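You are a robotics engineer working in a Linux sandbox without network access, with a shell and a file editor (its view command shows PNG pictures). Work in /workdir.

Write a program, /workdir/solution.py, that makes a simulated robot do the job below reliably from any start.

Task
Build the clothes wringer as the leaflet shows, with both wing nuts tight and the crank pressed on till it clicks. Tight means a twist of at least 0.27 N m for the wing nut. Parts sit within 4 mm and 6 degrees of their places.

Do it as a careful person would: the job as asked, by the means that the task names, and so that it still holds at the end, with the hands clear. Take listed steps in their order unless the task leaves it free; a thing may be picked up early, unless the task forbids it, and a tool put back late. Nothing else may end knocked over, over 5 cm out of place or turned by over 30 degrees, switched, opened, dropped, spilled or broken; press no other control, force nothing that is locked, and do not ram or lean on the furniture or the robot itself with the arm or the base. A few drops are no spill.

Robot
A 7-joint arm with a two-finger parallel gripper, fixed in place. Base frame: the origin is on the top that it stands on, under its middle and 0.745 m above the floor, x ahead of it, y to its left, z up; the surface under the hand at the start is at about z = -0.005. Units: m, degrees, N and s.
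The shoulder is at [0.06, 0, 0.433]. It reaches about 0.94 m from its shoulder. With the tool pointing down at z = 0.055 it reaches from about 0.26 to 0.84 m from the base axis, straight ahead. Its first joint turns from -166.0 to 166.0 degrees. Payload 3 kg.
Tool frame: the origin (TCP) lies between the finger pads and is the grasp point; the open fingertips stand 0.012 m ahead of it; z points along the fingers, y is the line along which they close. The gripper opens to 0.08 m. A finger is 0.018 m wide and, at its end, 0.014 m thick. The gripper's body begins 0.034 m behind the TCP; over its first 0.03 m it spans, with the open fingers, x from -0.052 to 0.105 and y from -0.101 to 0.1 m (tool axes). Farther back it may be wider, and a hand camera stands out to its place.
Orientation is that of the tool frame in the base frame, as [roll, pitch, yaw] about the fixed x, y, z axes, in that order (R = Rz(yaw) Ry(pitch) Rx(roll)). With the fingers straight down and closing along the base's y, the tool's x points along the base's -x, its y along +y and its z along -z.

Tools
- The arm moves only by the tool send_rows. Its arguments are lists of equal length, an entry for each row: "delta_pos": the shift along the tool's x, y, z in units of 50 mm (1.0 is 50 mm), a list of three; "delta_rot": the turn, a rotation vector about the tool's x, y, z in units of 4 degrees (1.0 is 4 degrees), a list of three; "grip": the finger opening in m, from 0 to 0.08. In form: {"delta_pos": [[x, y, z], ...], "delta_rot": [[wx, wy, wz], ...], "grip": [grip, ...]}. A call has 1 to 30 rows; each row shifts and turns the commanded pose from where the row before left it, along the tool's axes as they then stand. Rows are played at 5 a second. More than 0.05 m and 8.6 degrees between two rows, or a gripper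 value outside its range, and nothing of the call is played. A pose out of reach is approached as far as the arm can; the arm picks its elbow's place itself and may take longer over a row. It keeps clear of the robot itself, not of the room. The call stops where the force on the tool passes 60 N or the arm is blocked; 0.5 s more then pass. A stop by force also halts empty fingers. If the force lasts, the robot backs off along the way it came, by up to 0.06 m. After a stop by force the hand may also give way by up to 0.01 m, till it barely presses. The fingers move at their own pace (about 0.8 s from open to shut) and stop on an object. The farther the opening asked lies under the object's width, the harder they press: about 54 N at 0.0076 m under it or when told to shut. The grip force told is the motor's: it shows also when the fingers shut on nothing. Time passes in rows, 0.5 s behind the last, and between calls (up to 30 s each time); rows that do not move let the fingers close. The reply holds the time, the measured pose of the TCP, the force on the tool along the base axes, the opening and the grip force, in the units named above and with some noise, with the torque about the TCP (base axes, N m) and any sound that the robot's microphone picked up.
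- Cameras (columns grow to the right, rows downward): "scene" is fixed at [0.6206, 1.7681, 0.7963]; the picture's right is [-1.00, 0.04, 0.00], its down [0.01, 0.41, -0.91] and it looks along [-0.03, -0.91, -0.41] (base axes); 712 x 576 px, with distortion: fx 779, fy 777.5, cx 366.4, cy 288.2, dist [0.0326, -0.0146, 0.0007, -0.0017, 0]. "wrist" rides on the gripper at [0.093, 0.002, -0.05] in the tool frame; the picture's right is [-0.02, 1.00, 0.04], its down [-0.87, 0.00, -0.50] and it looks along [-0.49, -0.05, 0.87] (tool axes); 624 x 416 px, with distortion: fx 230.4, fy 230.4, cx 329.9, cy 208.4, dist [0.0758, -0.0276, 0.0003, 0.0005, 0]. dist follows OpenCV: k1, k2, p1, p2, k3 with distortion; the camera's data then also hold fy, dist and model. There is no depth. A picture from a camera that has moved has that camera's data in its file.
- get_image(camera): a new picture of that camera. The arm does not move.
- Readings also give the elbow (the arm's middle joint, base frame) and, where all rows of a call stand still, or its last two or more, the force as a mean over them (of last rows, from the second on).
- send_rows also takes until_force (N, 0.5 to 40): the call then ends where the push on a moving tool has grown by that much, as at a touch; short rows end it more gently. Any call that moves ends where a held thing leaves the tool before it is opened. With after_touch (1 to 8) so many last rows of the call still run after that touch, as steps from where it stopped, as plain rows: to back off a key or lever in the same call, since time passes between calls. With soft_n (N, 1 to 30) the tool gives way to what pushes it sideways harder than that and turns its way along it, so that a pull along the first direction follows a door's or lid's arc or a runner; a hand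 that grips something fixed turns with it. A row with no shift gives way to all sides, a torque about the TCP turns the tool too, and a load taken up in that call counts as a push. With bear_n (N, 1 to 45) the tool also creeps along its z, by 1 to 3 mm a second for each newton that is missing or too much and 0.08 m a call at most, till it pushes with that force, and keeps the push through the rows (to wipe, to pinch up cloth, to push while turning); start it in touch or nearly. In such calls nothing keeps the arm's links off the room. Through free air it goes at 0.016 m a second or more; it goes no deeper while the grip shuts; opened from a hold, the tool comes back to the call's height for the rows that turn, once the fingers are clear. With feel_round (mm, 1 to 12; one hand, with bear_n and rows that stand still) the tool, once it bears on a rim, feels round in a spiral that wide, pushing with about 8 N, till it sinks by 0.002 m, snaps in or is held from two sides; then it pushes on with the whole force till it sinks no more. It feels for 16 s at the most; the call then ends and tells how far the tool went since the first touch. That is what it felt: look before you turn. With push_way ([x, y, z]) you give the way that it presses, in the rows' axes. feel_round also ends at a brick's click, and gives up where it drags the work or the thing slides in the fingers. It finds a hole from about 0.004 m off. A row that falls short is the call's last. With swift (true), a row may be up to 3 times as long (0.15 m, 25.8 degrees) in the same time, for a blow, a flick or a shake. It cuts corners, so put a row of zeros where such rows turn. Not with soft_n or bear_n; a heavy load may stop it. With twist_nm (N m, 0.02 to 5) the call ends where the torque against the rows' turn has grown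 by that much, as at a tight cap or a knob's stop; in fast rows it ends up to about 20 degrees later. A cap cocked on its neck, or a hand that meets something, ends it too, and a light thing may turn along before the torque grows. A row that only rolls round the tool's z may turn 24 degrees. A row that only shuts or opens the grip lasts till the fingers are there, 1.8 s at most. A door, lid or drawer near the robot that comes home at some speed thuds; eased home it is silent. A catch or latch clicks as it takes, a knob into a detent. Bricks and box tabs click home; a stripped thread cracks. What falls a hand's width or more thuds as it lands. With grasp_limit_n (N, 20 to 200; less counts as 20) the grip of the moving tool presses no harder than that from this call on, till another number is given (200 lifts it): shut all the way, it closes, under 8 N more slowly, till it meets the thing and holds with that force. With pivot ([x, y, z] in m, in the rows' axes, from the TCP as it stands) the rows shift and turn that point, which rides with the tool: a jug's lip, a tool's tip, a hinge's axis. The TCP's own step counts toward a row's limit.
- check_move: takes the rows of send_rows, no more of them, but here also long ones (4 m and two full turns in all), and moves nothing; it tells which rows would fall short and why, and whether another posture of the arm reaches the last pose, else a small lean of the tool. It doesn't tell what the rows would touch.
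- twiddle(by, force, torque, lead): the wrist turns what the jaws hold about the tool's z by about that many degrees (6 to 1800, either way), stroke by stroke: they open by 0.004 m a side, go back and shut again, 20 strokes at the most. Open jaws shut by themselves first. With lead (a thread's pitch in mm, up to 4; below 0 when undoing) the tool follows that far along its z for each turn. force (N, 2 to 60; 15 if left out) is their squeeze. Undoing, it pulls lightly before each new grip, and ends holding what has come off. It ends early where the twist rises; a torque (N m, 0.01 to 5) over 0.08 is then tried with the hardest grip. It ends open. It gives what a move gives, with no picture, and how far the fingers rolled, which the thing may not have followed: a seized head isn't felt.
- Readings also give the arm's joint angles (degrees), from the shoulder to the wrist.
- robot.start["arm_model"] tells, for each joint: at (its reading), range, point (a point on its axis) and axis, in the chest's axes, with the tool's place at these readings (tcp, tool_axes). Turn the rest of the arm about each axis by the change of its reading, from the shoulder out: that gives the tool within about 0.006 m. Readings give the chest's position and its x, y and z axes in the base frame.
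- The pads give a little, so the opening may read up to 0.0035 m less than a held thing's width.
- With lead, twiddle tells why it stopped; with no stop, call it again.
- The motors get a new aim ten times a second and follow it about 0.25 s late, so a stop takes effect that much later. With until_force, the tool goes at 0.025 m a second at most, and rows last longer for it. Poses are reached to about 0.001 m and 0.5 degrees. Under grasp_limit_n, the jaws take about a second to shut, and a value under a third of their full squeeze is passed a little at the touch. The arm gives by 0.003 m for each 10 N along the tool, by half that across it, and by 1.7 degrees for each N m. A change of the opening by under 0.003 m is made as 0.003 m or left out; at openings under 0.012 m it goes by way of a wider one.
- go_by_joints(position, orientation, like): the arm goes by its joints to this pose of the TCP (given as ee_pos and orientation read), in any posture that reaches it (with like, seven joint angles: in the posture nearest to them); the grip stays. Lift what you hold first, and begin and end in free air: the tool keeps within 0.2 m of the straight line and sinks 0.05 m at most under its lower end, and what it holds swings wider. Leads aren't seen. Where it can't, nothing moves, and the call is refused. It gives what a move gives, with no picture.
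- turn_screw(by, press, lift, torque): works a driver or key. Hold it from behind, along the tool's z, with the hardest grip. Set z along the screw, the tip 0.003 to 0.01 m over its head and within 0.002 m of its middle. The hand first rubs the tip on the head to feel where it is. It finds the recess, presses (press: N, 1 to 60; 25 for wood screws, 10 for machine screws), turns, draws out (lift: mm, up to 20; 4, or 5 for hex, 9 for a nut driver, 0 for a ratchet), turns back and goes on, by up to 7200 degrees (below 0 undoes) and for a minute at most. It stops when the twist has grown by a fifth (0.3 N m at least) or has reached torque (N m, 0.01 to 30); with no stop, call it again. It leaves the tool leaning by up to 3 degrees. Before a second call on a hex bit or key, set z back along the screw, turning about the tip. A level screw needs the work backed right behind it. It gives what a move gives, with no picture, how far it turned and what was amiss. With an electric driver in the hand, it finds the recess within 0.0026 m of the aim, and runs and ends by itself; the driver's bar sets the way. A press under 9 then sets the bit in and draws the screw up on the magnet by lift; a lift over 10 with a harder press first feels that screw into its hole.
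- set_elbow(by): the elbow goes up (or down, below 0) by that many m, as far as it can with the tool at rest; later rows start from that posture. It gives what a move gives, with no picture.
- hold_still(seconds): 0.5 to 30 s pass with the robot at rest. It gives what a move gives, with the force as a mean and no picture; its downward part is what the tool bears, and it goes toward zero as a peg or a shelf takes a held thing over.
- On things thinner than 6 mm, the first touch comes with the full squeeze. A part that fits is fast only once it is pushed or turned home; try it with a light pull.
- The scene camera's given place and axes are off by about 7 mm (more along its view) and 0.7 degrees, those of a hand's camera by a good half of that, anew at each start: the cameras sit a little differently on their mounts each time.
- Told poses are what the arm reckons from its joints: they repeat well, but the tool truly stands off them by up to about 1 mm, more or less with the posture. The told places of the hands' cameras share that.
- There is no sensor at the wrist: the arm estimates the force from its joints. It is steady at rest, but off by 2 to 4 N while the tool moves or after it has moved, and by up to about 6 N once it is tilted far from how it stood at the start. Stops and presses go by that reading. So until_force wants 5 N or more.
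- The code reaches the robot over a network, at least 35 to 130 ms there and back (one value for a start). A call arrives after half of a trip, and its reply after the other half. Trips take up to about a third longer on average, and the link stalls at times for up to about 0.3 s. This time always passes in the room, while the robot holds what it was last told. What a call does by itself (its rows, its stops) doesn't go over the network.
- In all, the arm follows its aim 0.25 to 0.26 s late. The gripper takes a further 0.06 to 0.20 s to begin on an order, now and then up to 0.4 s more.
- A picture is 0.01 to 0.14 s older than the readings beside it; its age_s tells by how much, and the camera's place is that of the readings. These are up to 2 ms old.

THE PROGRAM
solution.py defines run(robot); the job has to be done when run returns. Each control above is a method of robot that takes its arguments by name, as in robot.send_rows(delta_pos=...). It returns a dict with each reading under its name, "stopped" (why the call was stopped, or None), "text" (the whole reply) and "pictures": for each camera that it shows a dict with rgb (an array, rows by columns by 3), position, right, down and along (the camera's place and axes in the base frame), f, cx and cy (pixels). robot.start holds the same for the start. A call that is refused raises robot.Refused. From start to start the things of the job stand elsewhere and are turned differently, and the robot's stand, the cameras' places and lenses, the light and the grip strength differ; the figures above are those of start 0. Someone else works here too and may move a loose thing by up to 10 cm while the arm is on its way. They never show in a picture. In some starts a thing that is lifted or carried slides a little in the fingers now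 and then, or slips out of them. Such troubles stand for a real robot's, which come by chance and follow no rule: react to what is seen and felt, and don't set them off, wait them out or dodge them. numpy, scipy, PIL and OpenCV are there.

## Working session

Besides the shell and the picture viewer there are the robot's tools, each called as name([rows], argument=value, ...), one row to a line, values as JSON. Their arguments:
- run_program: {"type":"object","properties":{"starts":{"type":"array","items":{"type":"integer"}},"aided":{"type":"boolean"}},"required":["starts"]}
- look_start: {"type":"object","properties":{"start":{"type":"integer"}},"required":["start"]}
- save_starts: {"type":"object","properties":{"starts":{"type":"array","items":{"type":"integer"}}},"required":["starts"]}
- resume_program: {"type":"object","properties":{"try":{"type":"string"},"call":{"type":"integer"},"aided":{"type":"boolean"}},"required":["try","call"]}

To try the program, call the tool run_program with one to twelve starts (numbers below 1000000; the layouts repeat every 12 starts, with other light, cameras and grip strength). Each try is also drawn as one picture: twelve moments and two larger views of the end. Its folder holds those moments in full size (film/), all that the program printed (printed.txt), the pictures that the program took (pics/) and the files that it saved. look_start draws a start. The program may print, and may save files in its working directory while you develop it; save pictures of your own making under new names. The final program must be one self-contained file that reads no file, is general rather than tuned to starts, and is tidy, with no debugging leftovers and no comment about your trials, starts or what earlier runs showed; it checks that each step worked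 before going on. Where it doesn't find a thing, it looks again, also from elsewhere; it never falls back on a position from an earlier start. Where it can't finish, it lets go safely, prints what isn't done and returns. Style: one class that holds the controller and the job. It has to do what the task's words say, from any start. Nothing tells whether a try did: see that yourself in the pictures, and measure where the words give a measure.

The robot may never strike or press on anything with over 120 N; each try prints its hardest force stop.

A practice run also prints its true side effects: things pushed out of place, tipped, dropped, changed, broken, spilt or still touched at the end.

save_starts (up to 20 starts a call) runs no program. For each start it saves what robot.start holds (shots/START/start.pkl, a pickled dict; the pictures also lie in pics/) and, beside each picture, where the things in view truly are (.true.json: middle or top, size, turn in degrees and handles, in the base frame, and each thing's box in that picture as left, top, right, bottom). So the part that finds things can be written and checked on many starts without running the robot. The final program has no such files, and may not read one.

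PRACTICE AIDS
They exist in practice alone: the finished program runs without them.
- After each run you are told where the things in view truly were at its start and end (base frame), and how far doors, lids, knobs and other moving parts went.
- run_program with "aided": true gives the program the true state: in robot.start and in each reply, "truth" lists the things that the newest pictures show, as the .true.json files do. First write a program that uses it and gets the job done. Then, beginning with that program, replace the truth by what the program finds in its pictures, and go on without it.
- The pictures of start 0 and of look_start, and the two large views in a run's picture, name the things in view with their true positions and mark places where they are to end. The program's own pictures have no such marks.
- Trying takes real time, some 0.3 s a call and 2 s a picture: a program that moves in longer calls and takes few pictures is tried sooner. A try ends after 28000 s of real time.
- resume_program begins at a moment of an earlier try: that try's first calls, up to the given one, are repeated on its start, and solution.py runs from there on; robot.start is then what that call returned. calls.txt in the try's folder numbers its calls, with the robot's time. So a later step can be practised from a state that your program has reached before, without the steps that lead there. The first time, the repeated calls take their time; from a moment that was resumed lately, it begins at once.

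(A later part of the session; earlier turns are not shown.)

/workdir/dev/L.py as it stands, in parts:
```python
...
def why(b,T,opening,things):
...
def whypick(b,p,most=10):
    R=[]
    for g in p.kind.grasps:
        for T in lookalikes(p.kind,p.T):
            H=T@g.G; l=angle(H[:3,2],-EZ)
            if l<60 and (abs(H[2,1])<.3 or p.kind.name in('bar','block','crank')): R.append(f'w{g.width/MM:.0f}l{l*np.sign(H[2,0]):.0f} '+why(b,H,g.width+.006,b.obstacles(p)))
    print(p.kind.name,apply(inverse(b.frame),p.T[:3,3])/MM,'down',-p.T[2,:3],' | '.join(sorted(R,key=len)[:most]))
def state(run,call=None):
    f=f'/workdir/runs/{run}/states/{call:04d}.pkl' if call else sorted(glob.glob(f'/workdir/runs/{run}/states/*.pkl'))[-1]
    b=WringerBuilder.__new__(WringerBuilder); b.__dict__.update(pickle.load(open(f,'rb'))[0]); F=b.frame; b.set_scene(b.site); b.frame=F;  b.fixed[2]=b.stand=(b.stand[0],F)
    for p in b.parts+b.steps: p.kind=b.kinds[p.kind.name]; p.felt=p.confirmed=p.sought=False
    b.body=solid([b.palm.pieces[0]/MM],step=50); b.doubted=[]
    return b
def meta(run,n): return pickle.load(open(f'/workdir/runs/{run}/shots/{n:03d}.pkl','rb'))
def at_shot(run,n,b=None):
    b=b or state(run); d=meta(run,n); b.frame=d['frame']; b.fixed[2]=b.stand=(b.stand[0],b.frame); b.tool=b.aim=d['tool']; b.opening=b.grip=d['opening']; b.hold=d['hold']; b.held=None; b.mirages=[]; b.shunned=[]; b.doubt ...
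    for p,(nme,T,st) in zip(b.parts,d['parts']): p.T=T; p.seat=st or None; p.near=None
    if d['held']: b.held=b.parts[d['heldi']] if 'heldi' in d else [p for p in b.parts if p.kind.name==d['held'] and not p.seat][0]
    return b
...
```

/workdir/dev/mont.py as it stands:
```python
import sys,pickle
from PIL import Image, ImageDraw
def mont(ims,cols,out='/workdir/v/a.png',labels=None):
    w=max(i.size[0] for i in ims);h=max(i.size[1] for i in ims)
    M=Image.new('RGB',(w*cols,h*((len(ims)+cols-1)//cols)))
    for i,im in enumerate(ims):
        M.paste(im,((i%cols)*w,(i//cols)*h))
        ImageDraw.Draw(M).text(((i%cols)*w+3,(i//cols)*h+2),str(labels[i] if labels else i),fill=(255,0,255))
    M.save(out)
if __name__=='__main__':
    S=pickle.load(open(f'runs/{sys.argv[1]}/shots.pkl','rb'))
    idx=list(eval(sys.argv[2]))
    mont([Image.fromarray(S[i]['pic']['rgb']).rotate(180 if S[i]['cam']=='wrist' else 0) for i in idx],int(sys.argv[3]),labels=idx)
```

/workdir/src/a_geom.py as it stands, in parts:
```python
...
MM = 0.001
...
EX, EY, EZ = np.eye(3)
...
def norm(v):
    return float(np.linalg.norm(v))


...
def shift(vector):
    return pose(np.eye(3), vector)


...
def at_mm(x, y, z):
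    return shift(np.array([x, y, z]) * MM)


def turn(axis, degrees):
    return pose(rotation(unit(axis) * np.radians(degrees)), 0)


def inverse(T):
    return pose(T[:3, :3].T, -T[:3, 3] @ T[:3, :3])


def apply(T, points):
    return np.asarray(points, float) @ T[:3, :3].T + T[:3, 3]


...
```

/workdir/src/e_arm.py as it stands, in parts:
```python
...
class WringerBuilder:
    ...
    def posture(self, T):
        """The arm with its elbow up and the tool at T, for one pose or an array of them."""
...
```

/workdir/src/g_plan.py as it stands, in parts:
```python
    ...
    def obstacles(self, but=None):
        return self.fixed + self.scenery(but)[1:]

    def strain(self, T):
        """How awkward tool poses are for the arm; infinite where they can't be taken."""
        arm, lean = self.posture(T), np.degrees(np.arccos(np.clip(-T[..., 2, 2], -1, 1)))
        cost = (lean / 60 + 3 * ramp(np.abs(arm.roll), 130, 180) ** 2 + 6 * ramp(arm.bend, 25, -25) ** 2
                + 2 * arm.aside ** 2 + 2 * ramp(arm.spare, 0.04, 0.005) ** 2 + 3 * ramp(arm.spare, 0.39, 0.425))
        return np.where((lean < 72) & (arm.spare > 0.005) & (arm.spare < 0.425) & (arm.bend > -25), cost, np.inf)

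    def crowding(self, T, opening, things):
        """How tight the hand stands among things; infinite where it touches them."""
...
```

```bash
cd /workdir && sed -n 243,280p src/g_plan.py; cat dev/L.py dev/t_im.py dev/ed.py; cat dev/devlib.py
```

```text
                 for goal in self.berth_goals(part.kind, T, cost)]
        if part is self.held and part.kind.large:
            goals.append(Record(T=part.T, rest=part.T, seat=None, drop=0.0, cost=0.0))
        return self.plan(part, goals, things) if goals else None

    def plan_pinch(self, part):
        """A move that gets a small part out of a spot or a lie in which none of its grasps has room.

        If it can be, the part is tipped toward the nearest of its rests; a washer on its edge so that it falls flat.
        """
        if part.kind.large:
            return None
        s, things, best = part.kind.solid, self.obstacles(part), None
        now, rest = -part.T[2, :3], nearest_rest(part.kind, part.T) @ part.T[:3, :3]
        downs = [(0, rest), (1, unit(rest + now)), (8, now)]
        if part.kind.name == "washer" and abs(part.T[2, 2]) < 0.2:
            downs = [(0, unit(0.32 * EZ + now))]
        places = np.unique([apply(T, s.middle)[:2].round(4) for _, T in self.berths(part, things)], axis=0)
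        rests = [(cost, shift(np.r_[place, self.floors[1]]) @ turn(EZ, a) @ resting(s, down))
                 for place in places if norm(place - part.T[:2, 3]) > 0.03
                 for a in range(0, 360, 45) for cost, down in downs]
        goals = [Record(T=raised(T, up * MM), rest=T, seat=None, drop=up * MM, cost=cost + up / 3)
                 for cost, T in rests for up in (0, 4, 8)]
        poses = np.array([goal.T for goal in goals]).reshape(-1, 4, 4)
        for grasp in pinches(s, part.T):
            take, cost = Record(T=part.T), grasp.cost + self.strain(part.T @ grasp.G)
            bound = best.cost if best else np.inf
            if cost < bound and (cost := cost + self.appraise(grasp, take, things)) < bound:
                costs = cost + self.strain(poses @ grasp.G) + [goal.cost for goal in goals]
                best = next((Record(part=part, cost=costs[k], grasp=grasp, goal=goals[k], **vars(take))
                             for k in np.argsort(costs)
                             if costs[k] < bound and self.appraise(grasp, goals[k], things) < 3), best)
        return best

    def plan_clearing(self, part):
        """A move that takes away a loose neighbour of a part, the nearest that can be taken."""
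        hemmed = (part.kind.solid, part.T)
        near = [(gap(hemmed, (other.kind.solid, other.T), 0.05), k)
import sys,pickle,glob,json,time,os
sys.path.insert(0,'/workdir/dev')
from mont import mont, Image
for _f in sorted(glob.glob('/workdir/src/*.py')): exec(compile(open(_f).read(),_f,'exec')) if not os.path.basename(_f)[0] in 'efghijk' else None
exec(compile(''.join(open(_f).read() for _f in sorted(glob.glob('/workdir/src/[e-k]_*.py'))),'cls','exec'))
np.set_printoptions(precision=2,suppress=True,linewidth=220)
def log(*a): print(*a)
def shot(run,n):
    d=pickle.load(open(f'/workdir/runs/{run}/shots/{n:03d}.pkl','rb')); p=d['pic']; p['rgb']=cv2.imdecode(p['rgb'],1)
    v=make_view(p); v.tool=v.told@inverse(d['mount']); v.T=v.told@d['lens']; v.opening=d['opening']; v.mount=d['mount']; v.id=n; v.q=d['q']; v.lens=d['lens']
    return v
def shots(run): return [shot(run,i+1) for i in range(len(glob.glob(f'/workdir/runs/{run}/shots/*.pkl')))]
def truth(k):
    return json.load(open(glob.glob(f'/workdir/shots/{k}/pics/*scene.true.json')[0]))
def overlay(v,items,zoom=1,centre=None,rad=None,size=300,colour=(255,0,255),gamma=.8,occl=True):
    if centre is None:
        h,w=v.rgb.shape[:2]; M=np.array([[-zoom,0,(w-1)*zoom],[0,-zoom,(h-1)*zoom]],float); sz=(int(w*zoom),int(h*zoom))
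    else:
        uv=project(v,centre); r=rad*v.f/max(.02,(centre-v.T[:3,3])@v.T[:3,2]); z=size/(2*r); M=np.array([[-z,0,size/2+uv[0]*z],[0,-z,size/2+uv[1]*z]]); sz=(size,size)
    im=cv2.warpAffine(v.rgb,M,sz,flags=cv2.INTER_CUBIC); im=(255*(im/255.)**gamma).astype(np.uint8)
    for i,(s,T) in enumerate(items):
        _,px,n=outline(s,T,v,[o for j,o in enumerate(items) if j!=i] if occl else ())
        for p,q in zip(px@M[:,:2].T+M[:,2],n):
            t=np.array([-q[1],q[0]])*1.0; cv2.line(im,tuple(((p-t)*16).astype(int)),tuple(((p+t)*16).astype(int)),colour,1,cv2.LINE_AA,4)
    return Image.fromarray(im)
def load7(k):
    V=shots(f'007_start{k}'); F,sc,lens=pickle.load(open('/workdir/dev/cal007.pkl','rb'))[k]
    for v in V: v.T=v.told@lens; v.lens=lens
    return V,F,sc
K7=[0,1,3,4,5,6,7,8,9,10,11]

def ortho(V,F,z,x0=-560,x1=560,y0=-300,y1=260,res=1.25,ticks=True):
    X,Y=np.meshgrid(np.arange(x0,x1,res),np.arange(y1,y0,-res)); P=apply(F,np.stack([X,Y,np.full_like(X,z)],-1)*MM); A=[]
    for v in V:
        px=project(v,P); a=sample(v.rgb,px).astype(np.float32); d=P-v.T[:3,3]; a[~in_sight(v,px)|(np.linalg.norm(d,axis=-1)>-2*d[...,2])]=np.nan; A.append(a)
    A=np.sort(np.array(A),0); n=(~np.isnan(A)).sum(0); im=np.nan_to_num(np.take_along_axis(A,(np.maximum(n-1,0)//2)[None],0)[0]).astype(np.uint8).copy()
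    if ticks:
      for x in range(-500,600,100):
        for y in range(-300,500,100): cv2.drawMarker(im,(int((x-x0)/res),int((y1-y)/res)),(255,0,0),0,6)
    return Image.fromarray(im)
def fitdims(build,P,free,inst,sigmas=(3,2,1.5,1,.7,.6,.6),posew=.3,step=2):
    for sg in sigmas:
        pc,ho=build(Record(**P)); c0=np.vstack(pc+[h for h,_ in ho]); D=[]
        for k in free:
            a,b=build(Record(**{**P,k:P[k]+.01})); D.append((np.vstack(a+[h for h,_ in b])-c0)/.01*MM)
        n=len(free)+6*len(inst); Js=[];Pl=[];Tr=[]
        for i,o in enumerate(inst):
            s=o.s=solid(pc,ho,step=step,scale=o.scale); f,g,sh=s.src; o.mid=apply(o.T,s.middle)
            for v in o.views:
                seen=outline(s,o.T,v,getattr(o,'others',()))
                if not len(seen[0]): continue
                idx=v.index[v.kept]; e=edge_terms(v,*seen,sg); J=np.zeros((len(idx),n))
                for k,d in enumerate(D): J[:,k]=(((d[f]*(1-sh)+d[g]*sh)[idx]@o.T[:3,:3].T*o.scale)*e.gain).sum(1)
                b=len(free)+6*i; J[:,b:b+3]=e.gain*MM; J[:,b+3:b+6]=np.cross(e.points-o.mid,e.gain)*.01
                Js.append(J);Pl.append(e.place);Tr.append(e.trust)
        J=np.vstack(Js);Pl=np.vstack(Pl);Tr=np.vstack(Tr);x=np.zeros(n)
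        reg=np.ones(n)*posew; reg[:len(free)]=max(1,20*(sg-1)**2)
        for it in range(6):
            w,r=match_steps(Pl,Tr,J@x,sg); x=np.linalg.solve((J.T*w)@J+np.diag(reg),J.T@(w*r))
        for k,name in enumerate(free): P[name]=P[name]+float(x[k])
        for i,o in enumerate(inst):
            b=len(free)+6*i; o.T=shift(x[b:b+3]*MM)@about(o.mid,pose(rotation(x[b+3:b+6]*.01),0))@o.T
    print('w',w.mean().round(3),'rms',np.sqrt((w*(r-J@x)**2).sum()/w.sum()).round(3),{k:round(P[k],2) for k in free})
    for o in inst: o.s=solid(*build(Record(**P)),step=step,scale=o.scale)
    return P

NM={'drip pan':'pan','top bar':'bar','feed shelf':'shelf','bearing fork':'fork','pressure block':'block','cloth guide':'guide'}
def nm(t): return NM.get(t['name'],t['name'].split()[-1] if 'roller' not in t['name'] else t['name'])
def builder7(k):
    V,F,sc=load7(k); b=WringerBuilder(Record(start=pickle.load(open(f'/workdir/runs/007_start{k}/info.pkl','rb'))['start'])); b.scale,b.lens=sc,V[0].lens; b.set_scene(F); b.steps=b.seats()
    for v in V: b.balance(v)
    return b,V
def why(b,T,opening,things):
    a=b.posture(T); r=[]
    if not np.isfinite(b.strain(T)): r.append(f'arm(b{a.bend:.0f},s{a.spare/MM:.0f})')
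    names=['table','board','frame','rests','robot','back']+[next(p.kind.name for p in b.parts if p.T is t[1]) for t in things[6:]]
    for n,piece,least in zip('PFF',b.hand(T,opening),(2.5,.4,.4)):
        for m,t in zip(names,things):
            g=gap(piece,t,.005)/MM
            if g<least: r.append(f'{n}:{m}{g:.1f}')
    return ','.join(r[:3]) or 'OK'
def whypick(b,p,most=10):
    R=[]
    for g in p.kind.grasps:
        for T in lookalikes(p.kind,p.T):
            H=T@g.G; l=angle(H[:3,2],-EZ)
            if l<60 and (abs(H[2,1])<.3 or p.kind.name in('bar','block','crank')): R.append(f'w{g.width/MM:.0f}l{l*np.sign(H[2,0]):.0f} '+why(b,H,g.width+.006,b.obstacles(p)))
    print(p.kind.name,apply(inverse(b.frame),p.T[:3,3])/MM,'down',-p.T[2,:3],' | '.join(sorted(R,key=len)[:most]))
def state(run,call=None):
    f=f'/workdir/runs/{run}/states/{call:04d}.pkl' if call else sorted(glob.glob(f'/workdir/runs/{run}/states/*.pkl'))[-1]
    b=WringerBuilder.__new__(WringerBuilder); b.__dict__.update(pickle.load(open(f,'rb'))[0]); F=b.frame; b.set_scene(b.site); b.frame=F;  b.fixed[2]=b.stand=(b.stand[0],F)
    for p in b.parts+b.steps: p.kind=b.kinds[p.kind.name]; p.felt=p.confirmed=p.sought=False
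    b.body=solid([b.palm.pieces[0]/MM],step=50); b.doubted=[]
    return b
def meta(run,n): return pickle.load(open(f'/workdir/runs/{run}/shots/{n:03d}.pkl','rb'))
def at_shot(run,n,b=None):
    b=b or state(run); d=meta(run,n); b.frame=d['frame']; b.fixed[2]=b.stand=(b.stand[0],b.frame); b.tool=b.aim=d['tool']; b.opening=b.grip=d['opening']; b.hold=d['hold']; b.held=None; b.mirages=[]; b.shunned=[]; b.doubted=[]; b.joints=d["q"]
    for p,(nme,T,st) in zip(b.parts,d['parts']): p.T=T; p.seat=st or None; p.near=None
    if d['held']: b.held=b.parts[d['heldi']] if 'heldi' in d else [p for p in b.parts if p.kind.name==d['held'] and not p.seat][0]
    return b
def views(b,run,ids):
    V=[shot(run,i) for i in ids]
    for v in V: v.T=v.told@b.lens; b.balance(v)
    return V
def first(run): return state(run,int(sorted(os.listdir(f'/workdir/runs/{run}/states'))[0][:4]))
def nsurvey(run): return open(f'/workdir/runs/{run}/log.txt').read().split('== CHECK')[0].count('  shot')
exec('def describe'+open('/workdir/dev/devlib.py').read().split('def describe')[1].split('def show')[0])
def pics(run):
    """(call, time, picture) of a final-build run"""
    C=[l.split() for l in open(f'/workdir/runs/{run}/calls.txt') if 'get_image' in l]
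    P=sorted(glob.glob(f'/workdir/runs/{run}/pics/*wrist.png'),key=lambda f:int(f.split('/')[-1].split('_')[0]))[1:]
    return [(int(c[0]),float(c[1]),p) for c,p in zip(C,P)]
def fview(b,p,opening=.08):
    v=make_view({**json.load(open(p[:-3]+'json')),'rgb':np.array(Image.open(p).convert('RGB'))}); v.T,v.tool,v.opening,v.id=v.told@b.lens,v.told@inverse(b.mount),opening,0; b.balance(v); return v
def rebuild(run):
    b=WringerBuilder(Record(start=pickle.load(open(f'/workdir/shots/{run.split("start")[1]}/start.pkl','rb')))); P=pics(run)
    b.approach_frame=lambda a:fview(b,P[0][2]); b.look_from=lambda s:[fview(b,p[2]) for p in P[1:14]]
    V=b.find_frame(0); b.steps=b.seats(); b.parts=[Record(kind=k,T=None,seat=None,near=None,felt=False,confirmed=False,sought=False) for k in b.kinds.values() for _ in range(k.count)]
    return b,V,P
def true_error(*a): return ''
def show(*a): pass
import pickle,sys,cv2,numpy as np
run=sys.argv[1]; ims=[]
for n in sys.argv[2:]:
    s=pickle.load(open(f'/workdir/runs/{run}/shots/{int(n):03d}.pkl','rb'))
    im=cv2.imdecode(s['pic']['rgb'],1)[::-1,::-1,::-1].copy(); cv2.putText(im,n,(5,20),0,.7,(0,255,255),2); ims.append(im)
while len(ims)%2: ims.append(0*ims[0])
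cv2.imwrite('/tmp/v.png',np.vstack([np.hstack(ims[i:i+2]) for i in range(0,len(ims),2)]))
def sub(p,a,b,new):
    p='/workdir/'+p; s=open(p).read(); i=s.index(a); j=s.index(b,i) if b else len(s); open(p,'w').write(s[:i]+new+s[j:])
def rep(p,*pairs):
    p='/workdir/'+p; s=open(p).read()
    for a,b in zip(pairs[::2],pairs[1::2]):
        assert a in s,(p,a); s=s.replace(a,b)
    open(p,'w').write(s)


import pickle, time, os, json, traceback, glob
np.set_printoptions(precision=1, suppress=True, linewidth=250)
_T0 = time.time()
_N = [0]
_LAST = [10**9, 0]
_TILES = []
_B = [None]
_INJECT = [0]
_RNG = [None]
_NM = {'drip pan': 'pan', 'top bar': 'bar', 'feed shelf': 'shelf', 'bearing fork': 'fork', 'pressure block': 'block', 'cloth guide': 'guide', 'coil spring': 'spring', 'steel washer': 'washer', 'wringer crank': 'crank'}
def log(*a):
    with open('log.txt', 'a') as f: print(*[round(float(x), 4) if isinstance(x, (float, np.floating)) else x for x in a], file=f)
def keep_shot(picture, b):
    os.makedirs('shots', exist_ok=True); _N[0] += 1
    p = dict(picture); p['rgb'] = cv2.imencode('.png', p['rgb'])[1]
    pickle.dump(dict(pic=p, tool=b.tool, opening=b.opening, q=b.joints, lens=b.lens, mount=b.mount, frame=b.frame, site=b.site, scale=b.scale, truth=b.robot.truth,
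                     parts=[(q.kind.name, q.T, bool(q.seat)) for q in b.parts], held=b.held and b.held.kind.name, hold=b.hold), open(f'shots/{_N[0]:03d}.pkl', 'wb'))
    log('  shot', _N[0], 'call', b.robot.calls, 'real', round(time.time() - _T0), 'cpu', round(time.process_time()), 'sim', b.reply['time'])
    return _N[0]
def true_error(b, kind, T):
    """estimate minus truth, frame axes"""
    c = apply(T, kind.solid.middle)
    found = [(norm(c - t['centre']), t) for t in b.robot.truth or [] if _NM.get(t['name'], t['name']) == kind.name]
    if not found: return ''
    t = min(found, key=lambda f: f[0])[1]
    return f"TRUE{(c - t['centre']) @ b.frame[:3, :3] / MM} tilt {t.get('tilt')}"
def describe(b, q):
    def d(T): return f"l{angle(T[:3, 2], -EZ):.0f} h{(b.lean_and_heading(T)[1] - np.degrees(np.arctan2(b.frame[1, 0], b.frame[0, 0]))) % 360:.0f}"
    return f"moves {getattr(q, 'moves', 1)} cost {q.cost:.1f} at {apply(inverse(b.frame), q.T[:3, 3]) / MM} up {q.T[2, :3]} {d(q.T @ q.grasp.G)} > {d(q.goal.T @ q.grasp.H)} drop {q.goal.drop / MM:.0f} w{q.grasp.width / MM:.0f} G{q.grasp.G[:3, 3] / MM} {'' if q.grasp.firm else 'PINCH'}"
def show(b, views, kind, T, size=240):
    for v in views:
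        c = apply(T, kind.solid.middle); uv = project(v, c); r = min(230, (kind.solid.radius * 1.1 + .014) * v.f / max(.02, (c - v.T[:3, 3]) @ v.T[:3, 2])); z = size / (2 * r)
        uv = np.clip(uv, 0, [624, 416]); M = np.array([[-z, 0, size / 2 + uv[0] * z], [0, -z, size / 2 + uv[1] * z]])
        im = (255 * (cv2.warpAffine(v.rgb, M, (size, size), flags=cv2.INTER_CUBIC) / 255.) ** .8).astype(np.uint8)
        for p in outline(kind.solid, T, v, [b.stand])[1] @ M[:, :2].T + M[:, 2]: cv2.circle(im, tuple((p * 16).astype(int)), 8, (255, 0, 255), -1, cv2.LINE_AA, 4)
        cv2.putText(im, f'{v.id}', (2, 12), 0, .45, (255, 255, 0), 1); os.makedirs('tiles', exist_ok=True); _TILES.append(0)
        cv2.imwrite(f'tiles/{len(_TILES):03d}_{v.id:03d}.png', im[..., ::-1])
WringerBuilder.where = lambda self: (apply(inverse(self.frame), self.tool[:3, 3]) / MM).round(1) if getattr(self, 'frame', None) is not None else self.tool[:3, 3]
class Counted:
    def __init__(self, robot): self.inner, self.calls, self.truth, self.start, self.Refused = robot, 0, None, robot.start, robot.Refused
    def __getattr__(self, name):
        def call(**k):
            if self.calls - _LAST[0] > _LAST[1]: _LAST[0] = 10**9; raise RuntimeError('step cap')
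            b = _B[0]; drop = False
            if _INJECT[0] and name == 'send_rows' and b and b.held and set(k) == {'delta_pos', 'delta_rot', 'grip'} and np.abs(k['delta_pos']).max() > 0.3:
                if not hasattr(b.held, 'fate'): b.held.fate = _RNG[0].uniform(0.04, 0.4) if _RNG[0].random() < _INJECT[0] else 1e9
                way = np.cumsum(np.linalg.norm(k['delta_pos'], axis=1) * 0.05)
                if way[-1] > b.held.fate:
                    n = int(np.argmax(way > b.held.fate)) + 1; drop = True; b.held.fate = 1e9
                    k = {a: list(v[:n]) for a, v in k.items()}; k['grip'][-1] = min(0.08, b.opening + 0.012)
                else: b.held.fate -= way[-1]
            self.calls += 1; r = getattr(self.inner, name)(**k)
            if drop:
                self.calls += 1; r = dict(self.inner.send_rows(delta_pos=[[0, 0, 0]] * 4, delta_rot=[[0, 0, 0]] * 4, grip=k['grip'][-1:] * 2 + [0, 0])); r['stopped'] = 'left the tool'
                log('INJECT', (apply(inverse(b.frame), r['ee_pos']) / MM).astype(int).tolist())
            if r.get('truth'): self.truth = r['truth']['things'] if isinstance(r['truth'], dict) else r['truth']
            extra = [l for l in r['text'].split('\n') if 'sound' in l.lower() or 'hear' in l.lower()]
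            if extra: log('SOUND', self.calls, extra)
            return r
        return call
def checkpoint(b, label):
    _B[0] = b; _RNG[0] = _RNG[0] or np.random.default_rng(int(abs(b.site[0, 3]) * 1e6))
    os.makedirs('states', exist_ok=True); r, b.robot = b.robot, None; _LAST[:] = r.calls, 330 if label in (12, 13) and not _INJECT[0] else 200
    keep = {k: b.__dict__.pop(k) for k in ('survey',) if k in b.__dict__}
    pickle.dump((b.__dict__, r.calls, label), open(f'states/{r.calls:04d}.pkl', 'wb')); b.robot = r; b.__dict__.update(keep)
    log('== CHECK', label, 'call', r.calls, 'real', round(time.time() - _T0), 'cpu', round(time.process_time()), 'sim', b.reply['time'])
def restore(robot):
    """The builder, fresh or as it was at the resumed moment."""
    robot = Counted(robot)
    if robot.start.get('time', 1) == 0: return WringerBuilder(robot), None
    state, robot.calls, label = pickle.load(open(open('/workdir/dev/resume.txt').read().strip(), 'rb'))
    b = WringerBuilder.__new__(WringerBuilder); b.__dict__.update(state); b.robot = robot; F = b.frame; b.set_scene(b.site); b.frame = F; b.fixed[2] = b.stand = (b.stand[0], F)
    for p in b.parts + b.steps: p.kind = b.kinds[p.kind.name]
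    for p in b.parts: p.felt = p.confirmed = False
    b.body = solid([b.palm.pieces[0] / MM], step=50); b.doubted = []
    if norm(b.tool[:3, 3] - robot.start['ee_pos']) > .005: b.note(robot.hold_still(seconds=.5)); b.aim = b.tool; b.grip = min(b.opening, .08)
    log('resumed', label, robot.calls, robot.start.get('ee_pos'), b.tool[:3, 3].tolist())
    return b, label
```

```bash
cd /workdir && cat > dev/t_a.py <<'E'
exec(open('/workdir/dev/L.py').read())
run='061_start338'
b=at_shot(run,67,state(run,232))
d=meta(run,66)
p=[p for p in b.parts if p.kind.name=='bar'][0]
p.T=[T for n,T,s in d['parts'] if n=='bar'][0]
s=p.kind.solid
P=apply(p.T,s.corners); print('r range',np.linalg.norm(P[:,:2],axis=1).min(),np.linalg.norm(P[:,:2],axis=1).max(), P[:,2].min(),P[:,2].max(), b.floors)
print(p.T, s.half/MM, b.upper_arm,b.forearm,b.wrist_back,b.wrist_aside, b.shoulder)
print(apply(inverse(b.frame),P).min(0)/MM,apply(inverse(b.frame),P).max(0)/MM)
whypick(b,p)
for lean in (0,20,30,40,50,62,70):
  ok=[r for r in np.arange(.7,1.1,.005) if b.strain(shift([r,0,.0])@turn(EY,180-lean))<np.inf]
  print(lean,ok and ok[-1], b.posture(shift([ok[-1],0,.0])@turn(EY,180-lean)).bend if ok else '')
print(p.kind.large)
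E
python dev/t_a.py; python dev/t_im.py 061_start338 59 64 65 66; grep -n "def pinches" -A32 src/*.py | cut -d- -f3- ; grep -n '"bar"' src/b_tkinds.py
```

```text
r range 0.853894501785251 1.0430612035120161 -0.009018584520617547 0.02030830898744092 [-0.01  0.    0.01]
[[ 0.89 -0.45  0.    0.85]
 [ 0.45  0.89 -0.01 -0.42]
 [ 0.    0.01  1.   -0.01]
 [ 0.    0.    0.    1.  ]] [121.91  27.92  14.42] 0.3265804801270279 0.39277409537799207 0.2069806 0.08804462943104079 [0.06 0.   0.43]
[-566.71 -176.01  -10.55] [-486.29   72.24   18.71]
bar [-526.47  -51.9   -10.22] down [-0.   -0.01 -1.  ] w16l8 arm(b58,s-97) | w16l8 arm(b58,s-97) | w16l8 arm(b58,s-88) | w16l8 arm(b58,s-87) | w16l0 arm(b63,s-93) | w16l8 arm(b58,s-80) | w16l0 arm(b64,s-92) | w16l8 arm(b58,s-79) | w56l0 arm(b62,s-82) | w56l0 arm(b62,s-81)
0 0.8250000000000001 52.91143917539849
20 0.8750000000000001 29.416067247730627
30 0.8850000000000001 15.020586086090114
40 0.8900000000000001 2.335484554774289
50 0.8850000000000001 -10.632507799113128
62 0.8650000000000001 -12.797995130032296
70 0.8800000000000001 -22.270241381847708
True
src/b_tkinds.py:141:def pinches(s, T):
    """Ways to pinch a part from above however it lies, deepest first. It may turn between the pads."""
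    points, found = apply(T, s.points), []
    flat = np.ptp(points[:, 2]) < 6 * MM
    for heading in range(0, 360, 15):
        for aside in (0, 5, -5):
            over = shift(points.mean(0)) @ turn(EZ, heading) @ turn(EY, 180) @ at_mm(aside, 0, 0)
            x, y, _ = apply(inverse(over), points).T
            low, high = (end(y[np.abs(x) < 10 * MM]) for end in (np.min, np.max))
            beside = [x[beyond] for beyond in (y < low - MM, y > high + MM) if beyond.any()]
            wedged = any(sides.min() < 0 < sides.max() for sides in beside)
            if high - low > 0.066 or wedged:
                continue
            middle = inverse(T) @ over @ shift(EY * (low + high) / 2)
            found += [Record(G=(G := middle @ turn(EY, pitch) @ at_mm(0, 0, -depth)), H=G, width=high - low,
                             cost=(depth / 7) ** 3 + abs(aside) / 5 + len(beside) + (abs(pitch) > 40),
                             fits=False, firm=False, grounded=flat and depth > 10)
                      for pitch in (0, 20, -20, 38, -38, 50, -50) for depth in (5, 7.5, 10, 12.5)]
    return sorted(found, key=lambda grasp: grasp.cost)


def lookalikes(kind, T):
    """The poses in which a part looks as it does at T; a round one that lies is turned with its x about down."""
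    if not kind.tube and "roller" not in kind.name:
        return [T] if kind.name == "crank" else [T, T @ turn(EZ, 180)]
    flip = about(kind.solid.middle, turn(EX, 180))
    if abs(T[2, 2]) > 0.7:
        return [(T if T[2, 2] > 0 else T @ flip) @ turn(EZ, a) for a in range(0, 360, 15)]
    T = T @ turn(EZ, np.degrees(np.arctan2(-T[2, 1], -T[2, 0])))
    ends = [T] if kind.name == "drive roller" else [T, T @ flip]
    return [P @ turn(EZ, a) for P in ends for a in (0, 10, -10, 20, -20)]


12:        "bar": (1, "brown", bar_shape(), [upright, (EY, 360), (unit([0, 0.61, 0.79]), 360)]),
99:    elif name == "bar":
```

View /tmp/v.png

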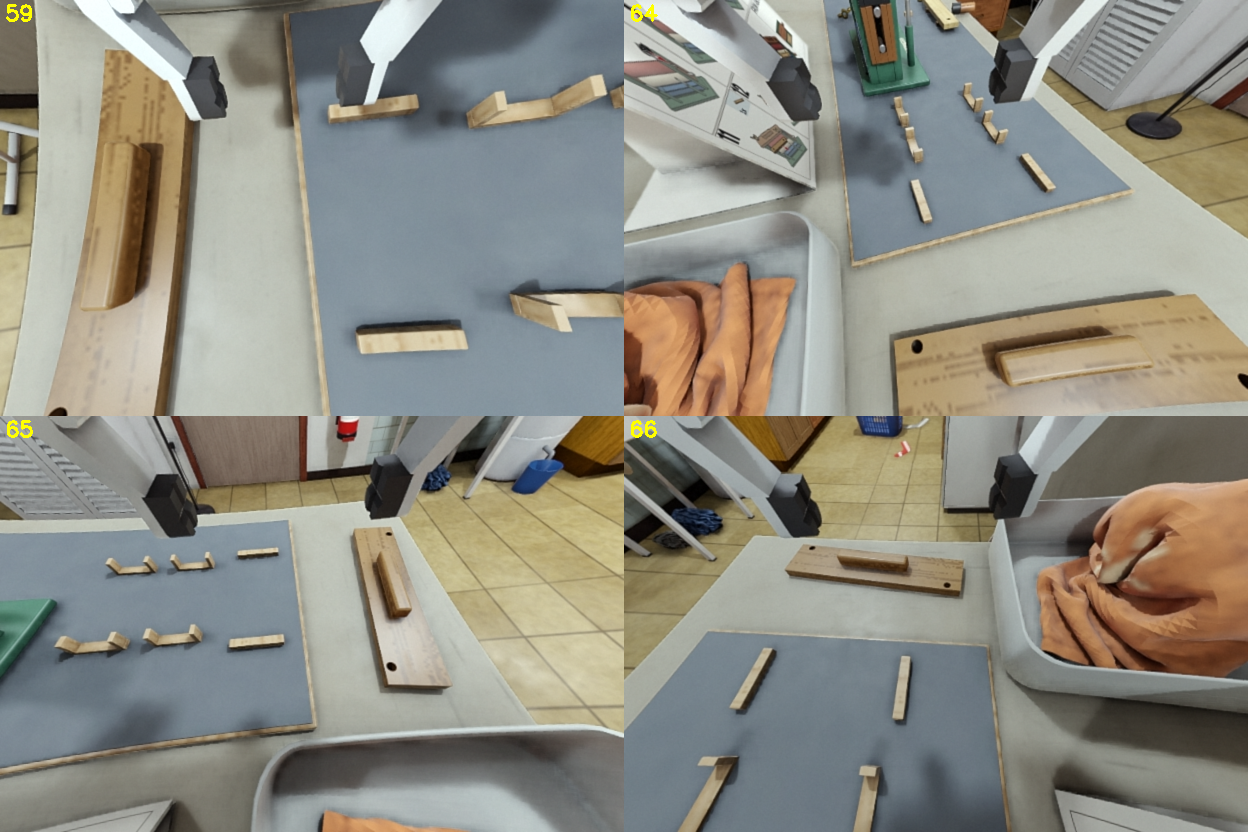

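```bash
cd /workdir && sed -n 1,140p src/b_tkinds.py; grep -n "def backdrop_shape" -A10 src/b_shapes.py; grep -n "def finger_shape" -A22 src/b_shapes.py; grep -c "^DRAG" runs/0[3-6]*/log.txt | grep -v ":0"
```

```text
def kit(scale, hand):
    """The kinds of part. rests: which way is down, in the part's axes, and the turn after which it looks the same.

    A washer or a large part lies as its first rest tells, unless it has fallen.
    """
    upright, on_side, still = (-EZ, 180), (EX, 180), (-EZ, 1)
    table = {
        "pan": (1, "blue", pan_shape(), [upright, (EZ, 180), (EY, 360), (EX, 360)]),
        "top roller": (1, "red", roller_shape(118.2), [on_side]),
        "bar": (1, "brown", bar_shape(), [upright, (EY, 360), (unit([0, 0.61, 0.79]), 360)]),
        "drive roller": (1, "pale", roller_shape(DRIVE_END), [(EX, 360)]),
        "shelf": (1, "wood", shelf_shape(), [upright, (EY, 180)]),
        "fork": (2, "red", fork_shape(), [upright, (EX, 360), (EY, 360), (EZ, 180)]),
        "guide": (2, "yellow", tube_shape(10.43, 3.9, 22.8), [still, on_side]),
        "crank": (1, "black and brown", crank_shape(), [(unit([0.21, 0, -1]), 360), (EY, 360), (-EY, 360)]),
        "nut": (2, "brass", nut_shape(), [upright] + [(unit([x, 1, 0]), 360) for x in (0, 0.33, -0.33)]),
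        "block": (2, "black", block_shape(), [upright, (EX, 360), (EY, 360)]),
        "washer": (2, "steel and pale", tube_shape(10.6, 3.9, 3.0), [still, on_side]),
        "spring": (2, "steel", tube_shape(7.1, 4.9, 20.7), [still, on_side])}
    kinds = {}
    for name, (count, colour, shape, rests) in table.items():
        large = np.ptp(np.vstack(shape[0]), axis=0).max() > 100
        s = solid(*shape, step=4 if large else 2, scale=scale)
        clear = [grasp for grasp in grasps(name, scale)
                 if all(gap(piece, (s, np.eye(4)), MM) > 0.8 * MM for piece in hand(grasp.G, grasp.width + 12 * MM))]
        kinds[name] = Record(name=name, count=count, colour=colour, large=large, tube=rests[0] is still, solid=s,
                             rests=rests[:1] if large or name == "washer" else rests, falls=rests, grasps=clear,
                             hunts=0)
    coils = [(circle(6.2, z), side * EZ) for z in (6, 10.3, 14.7) for side in SIDES]
    kinds["spring"].solid.pattern = solid([rod(6.2, 2, 18.7)], coils, step=2, scale=scale)
    thin = kinds["washer"].solid
    thin.left = thin.right = np.sign(thin.points - thin.middle) * EZ
    return kinds


def grasps(name, scale):
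    """The ways to hold a kind of part.

    G is the tool's pose in the part's axes as the fingers close, and H once the part is lifted. fits: it may go into
    its seat so. firm: it sits in the fingers just so. grounded: the fingertips go down till they touch the table.
    """
    found = []

    def add(centre, closing, approach, width, depths, pitches, cost=0.0, roll=0.0, squares=False, **traits):
        base = pose(np.array([cross(closing, approach), closing, approach]).T, np.array(centre) * scale * MM)
        for rank, depth in enumerate(depths):
            for pitch in pitches:
                G, H = (base @ turn(EX, r) @ turn(EY, pitch) @ at_mm(0, 0, -depth)
                        for r in (roll, 0 if squares else roll))
                found.append(Record(G=G, H=H, width=width * scale * MM, cost=cost + 0.4 * rank,
                                    **{"fits": True, "firm": True, "grounded": False, **traits}))

    def add_by_tips(point, under, closing, down, width, leans, cost, **traits):
        """Grasps in which the pads close on a given point with their lowest corners so far under it."""
        for lean in leans:
            tipped, level = turn(closing, lean)[:3, :3], cross(down, closing)
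            lowest = point + under * (down + (level / np.tan(np.radians(2 * lean)) if lean else 0))
            corner = 8.7 / scale * np.sign(lean) * (tipped @ level)
            add(lowest - corner, closing, tipped @ down, width, [12], [0], cost, fits=False, grounded=True, **traits)

    steep, slanted = (0, 8, -8, 16, -16, 24, -24, 31, -31), (38, -38, 45, -45, 52, -52, 60, -60)
    across = (75, -75, 90, -90, 110, -110)
    if name == "pan":
        for x in (0, 16, -16, 24, -24, 32, -32):
            add((x, 0, 15), EY, -EZ, 53.6, [6.5], steep[:3], abs(x) / 50)
        add((0, 0, 6), EY, EZ, 53.6, [6.5], steep, 2, fits=False)
        for side in SIDES:
            add((74, 0, 10.4), side * EY, -EZ, 53.6, [8], slanted + (135, -135, 149, -149), 2, fits=False)
            add((0, -20, 10.4), side * EZ, EY, 20.8, [3], steep[:5], 2, fits=False)
    elif "roller" in name:
        for z in (0, 14, -14, 26, -26):
            for side in SIDES:
                add((0, 0, z), side * EY, EX, 2 * ROLLER_RADIUS, [3], steep, abs(z) / 50)
    elif name == "fork":
        for y in (0, 11, -11):
            add((0, y, 54), EX, -EZ, 23.6, [4, 7], steep, abs(y) / 40)
        add((0, 0, 48), EX, -EZ, 23.6, [4], slanted, 0.5)
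        add((0, 0, 48), EY, -EZ, 39.6, [4, 6], slanted, 1)
        for closing, width in ((EX, 23.6), (EY, 39.6)):
            add((0, 0, 30), closing, -EZ, width, [5], across, 1, fits=False)
            add((0, 0, 12), closing, -EZ, width, [4], (128, -128, 135, -135, 142, -142, 180), 1, fits=False)
    elif name == "block":
        for y in (0, 6, -6, 11, -11):
            add((0, y, 9), EX, -EZ, 23.6, [5, 8], steep if y else steep + slanted, abs(y) / 40)
        add((0, 0, 8), EY, -EZ, 39.6, [5, 7], steep + slanted, 3)
        for closing, width in ((EX, 23.6), (EY, 39.6)):
            add((0, 0, 7), closing, -EZ, width, [6], across + (135, -135, 160, -160), 1, fits=False)
    elif name in ("spring", "guide"):
        width, depths = (15, [4, 7, 10, 12]) if name == "spring" else (20.9, [3, 7.5, 10])
        add((0, 0, 14), EY, -EZ, width, depths, steep + slanted)
        add((0, 0, 11), EY, -EZ, width, [7], across[:4], 1, fits=False)
        add((0, 0, 11), EZ, EX, 20.7 if name == "spring" else 22.8, [7], steep[:1], 3, fits=False)
    elif name == "washer":
        add((0, 0, 1.5), EY, -EZ, 21.2, [8, 9.5], steep[:3])
        add((0, 0, 1.5), EY, -EZ, 21.2, [12.5], steep[:1], 2, grounded=True)
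        add_by_tips(EZ * 3, 1.5, EY, -EZ, 21.2, (10, -10, 20, -20, 30, -30), 3)
    elif name == "bar":
        for x in (0, 18, -18, 34, -34):
            add((x, 0, 22), EY, -EZ, 16.2, [6.5, 9], steep, abs(x) / 25)
            for roll in (10, -10):
                add((x, 0, 22), EY, -EZ, 17.2, [9, 11, 13], steep, 2.5 + abs(x) / 25, roll, True, fits=False)
            for roll in (14, -14, 20, -20, 25, -25):
                _, closing, up = turn(EX, roll)[:3, :3].T
                edge = np.array([x, -27.6 * np.sign(roll), 17.5 * abs(closing[2]) / scale + 0.7])
                reach = (np.array([x, 8.1 * np.sign(roll), 26.5]) - edge) @ closing
                add_by_tips(edge + closing * reach / 2, 0, closing, -up, abs(reach), (0, 12, -12, 24, -24),
                            abs(roll) / 3, firm=False)
        for side in SIDES:
            for roll in (0, 18, -18, 26, -26):
                add((0, -20, 5.7), side * EZ, EY, 11.4 + abs(roll) / 8, [4], steep[:5], 2 + abs(roll) / 10, roll, True,
                    fits=False)
        for x in (0, 62, -62, 82, -82, 102, -102):
            add((x, 0, 6), EY, -EZ, 55.2, [9, 13], steep[:1] + steep[3:] + slanted[:4], 2 + abs(x) / 25, fits=False)
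    elif name == "nut":
        add((0, 0, 8), EY, -EZ, 14.9, [6], steep[:5])
        add((0, 0, 19), EX, -EZ, 37.7, [2], steep[:5], 1)
        for tips in unit([[x, y, 0] for x in SIDES for y in (0, 0.3, -0.3)]):
            for down in (cross(EZ, tips), cross(tips, EZ)):
                add_by_tips(EZ * 18 + down * 4, 1.5, tips, down, 37.7 - 3 * abs(tips[1]), (0, 20, -20) + slanted[:6], 1)
    elif name == "shelf":
        for x in (0, 20, -20, 36, -36):
            for roll in (14, -14, 0):
                add((x, 0, 4.2), EY, -EZ, 35.3 if roll else 34.3, [7.5, 9.5], steep[:5], abs(x) / 25, roll)
        for x in (0, 35, -35, 58, -58, 78, -78):
            add_by_tips(np.array([x, 0, 5.7]), 4.2, EY, -EZ, 34.3, (0, 15, -15, 30, -30, 45, -45), 2 + abs(x) / 25)
            for side in SIDES:
                add((x, -11, 4.2), side * EZ, EY, 8.4, [4], steep[:5], 1 + abs(x) / 25, fits=False)
    elif name == "crank":
        for side in SIDES:
            add((0, 0, 12), side * EY, -EZ, 19.4, [3, 6], (24, 31, 38, 45, 52, -24, -31, -38, -45, -52))
            for closing in (EX, EY):
                add((37, 0, 50), side * closing, -EZ, 16.7, [4, 8], (0, 16, -16) + slanted + across, 1, fits=False)
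            add((37, 0, 50), side * EX, -EZ, 16.7, [9.5], (42, -42), 1.5, fits=False)
            for up in SIDES:
                add((3, 0, 9.45), side * EZ, up * EY, 18.9, [4], (0, 16, -16), 2, fits=False)
    return found


116:def backdrop_shape():
117-    """The room that the leaflet and the laundry tub take behind the board, in the frame's axes."""
118-    leaflet = np.vstack([box(-350, 175, 112, 400, -20, -10), box(-350, 175, 260, 400, 269, 270)])
119-    return [leaflet, box(-750, -330, 105, 400, -20, 110)], []
120-
121-
122-def pad_marks(opening):
123-    """Points and directions along the sharp edges of the black finger pads, in tool axes."""
124-    lines = np.array([[(-8.3, 1.5, -6.0), (-8.3, 7, -6.0)], [(-7, 8.35, -6.0), (7, 8.35, -6.0)],
125-                      [(8.3, 9.66, -4), (8.3, 9.66, 6)], [(6.7, 2, 10.67), (6.7, 8.5, 10.67)],
126-                      [(-8.3, 0.07, -5), (-8.3, 0.07, 1)]]) * MM + EY * opening / 2
88:def finger_shape():
89-    """A shut finger in tool axes: the tip with its pad, the slanted shank and the root."""
90-    return [box(-8.7, 8.7, 0, 14.5, -6, 12), box(-10.5, 10.5, 12, 26.4, -36, -23),
91-            np.vstack([box(-8.7, 8.7, 8, 15.5, -6.1, -6), box(-10.5, 10.5, 19, 26.4, -23, -22.9)])], []
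92-
93-
94-def palm_shape(camera_place):
95-    """The rest of the hand in tool axes: body, the box on its back, the camera with its stalk, and the flange."""
96-    body = np.vstack([box(-17, 17, -97, 97, -35, -34), box(-20.5, 20.5, -103, 101, -44, -40),
97-                      box(-26, 26, -103, 101, -108, -100)])
98-    camera = np.vstack([apply(shift(place) @ turn(EY, -34), box(-13, 13, -14, 14, -23, 1))
99-                        for place in ([88, 0, -50], camera_place / MM)])
100-    stalk = np.vstack([box(28, 29, -5, 5, -102, -90), box(90, 91, -5, 5, -72, -60)])
101-    return [body, box(-52, -26, -16, 16, -84, -46), camera, stalk, rod(46, -250, -98, sides=10),
102-            box(-36, 36, -100, 100, -148, -106)], []
103-
104-
105-def wrist_shape():
106-    """The wrist joint and the end of the forearm, which runs along z."""
107-    return [np.vstack([circle(radius, z, sides=8) for radius, z in ((66, -130), (66, 28), (34, 64))])], []
108-
109-
110-def robot_shape(margin):
runs/033_start43/log.txt:5
runs/034_start43/log.txt:2
runs/043_start52/log.txt:3
runs/044_start70/log.txt:3
runs/047_start84/log.txt:5
runs/047_start86/log.txt:3
runs/047_start87/log.txt:1
runs/047_start89/log.txt:1
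runs/047_start91/log.txt:5
runs/049_start209/log.txt:1
runs/052_start311/log.txt:5
runs/052_start314/log.txt:1
runs/056_start325/log.txt:1
runs/057_start323/log.txt:2
runs/058_start323/log.txt:1
runs/060_start323/log.txt:5
runs/061_start325/log.txt:1
runs/061_start330/log.txt:1
runs/061_start338/log.txt:3
```

```bash
cd /workdir && cat > dev/t_a.py <<'E'
exec(open('/workdir/dev/L.py').read())
run='061_start338'
b=at_shot(run,67,state(run,232))
d=meta(run,66)
p=[p for p in b.parts if p.kind.name=='bar'][0]
p.T=[T for n,T,s in d['parts'] if n=='bar'][0]
s=p.kind.solid; things=b.obstacles(p)
print('base in frame',apply(inverse(b.frame),np.zeros(3))/MM)
from collections import Counter
for lx,ly in ((-116,22),(-112,18),(-116,10),(-116,0),(-105,22),(-95,22)):
  spot=apply(p.T,np.array([lx,ly,11.4])*MM); C=Counter(); ok=[]
  for a in range(0,360,15):
    for lean in (20,-20,30,-30,40,-40):
      T=shift(spot)@turn(EZ,a)@turn(EY,180+lean)@at_mm(8.7*np.sign(lean),0,-12)
      if b.strain(T)<np.inf:
        w=why(b,T,0,things); c=b.crowding(T,0,things); C[w.split(':')[-1][:4]+str(c<np.inf)]+=1
        if c<np.inf: ok.append((a,lean,round(float(b.posture(T).spare/MM))))
  print(lx,ly,round(norm(spot[:2]),3),apply(inverse(b.frame),spot)/MM,dict(C),ok)
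E
python dev/t_a.py; grep -h -A3 "^DRAG [a-z]* \[" runs/04[3-9]*/log.txt runs/052*/log.txt runs/061*/log.txt | grep "^DRAG" | sort | uniq -c | head -30; grep -E "^DRAG|^SEEK|^plan|^inspect" runs/061_start330/log.txt | grep -B3 -A3 "^DRAG" | cut -c1-200;  grep -E "^DRAG|^SEEK|^plan|^inspect" runs/049_start209/log.txt | grep -B3 -A3 "^DRAG" | cut -c1-200
```

```text
base in frame [286.61 429.54  -1.41]
-116 22 0.862 [-492.84   61.28    1.14] {'backFalse': 36, 'restFalse': 2} []
-112 18 0.868 [-497.23   57.71    1.13] {'backFalse': 27, 'restFalse': 1} []
-116 10 0.872 [-504.78   62.51    1.08] {'backFalse': 21, 'restFalse': 1} []
-116 0 0.881 [-514.73   63.52    1.02] {'backFalse': 16} []
-105 22 0.868 [-493.96   50.34    1.16] {'backFalse': 27, 'restFalse': 1} []
-95 22 0.873 [-494.98   40.39    1.17] {'backFalse': 23, 'restFalse': 1} []
      1 DRAG bar [ -0. -30.   0.]
      5 DRAG bar [ 0. 30.  0.]
      5 DRAG bar [-30.  52.   0.]
      2 DRAG bar [-30. -52.   0.]
      4 DRAG bar [-52. -30.   0.]
      1 DRAG bar [15. 26.  0.]
      1 DRAG pan [ 0. 30.  0.]
      1 DRAG pan [-30.  52.   0.]
      1 DRAG shelf [53.7 26.9 -0. ]
inspect shelf 1.02 (0.8, 0.97, 0.06) moved [ 0.2 -0.  -0.3] 1.4 TRUE[0.6 0.  0.1] tilt 0
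SEEK shelf 4 [(np.float64(1.03), array([ 45.4, -96.1,   0.4]))]
inspect shelf 1.02 (0.83, 0.75, 0.0) moved [-0.   0.2 -0.9] 0.2 TRUE[-0.2 -0.3  0.1] tilt 0
DRAG shelf [53.7 26.9 -0. ]
SEEK shelf 4 [(np.float64(1.01), array([  17.5, -144.4,    0. ]))]
plan shelf moves 2 cost 21.3 at [  17.5 -144.4    0. ] up [-0. -0.  1.] l8 h183 > l8 h0 drop 0 w35 G[21.8  0.  13.7] 
inspect shelf 1.06 (0.82, 0.97, 0.01) moved [ 0.2  0.3 -0.4] 0.4 TRUE[-0.3 -0.5  0.1] tilt 0
inspect pan 0.86 (0.62, 0.94, 0.0) moved [0.4 0.1 0.8] 0.5 TRUE[-0.  -0.7  0. ] tilt 0
plan crank moves 1 cost 14.9 at [  95.3 -104.8    8.7] up [-0.  1. -0.] l38 h292 > l53 h208 drop 0 w16 G[36.4  6.3 54.1] 
inspect crank 0.73 (0.56, 0.87, 0.41) moved [-0.1 -0.   3. ] 5.2 TRUE[-0.1  0.6  1. ] tilt 90
DRAG pan [-30.  52.   0.]
SEEK pan 4 [(np.float64(0.91), array([  38.8, -119.1,   -1. ]))]
plan pan moves 1 cost 6.4 at [  38.8 -119.1   -1. ] up [0. 0. 1.] l8 h179 > l8 h180 drop 0 w53 G[16.7  0.  21.2] 
inspect pan 0.87 (0.68, 0.9, 0.13) moved [-0.2 -0.3  0.1] 0.7 TRUE[-0.   0.3 -0.2] tilt 0
```

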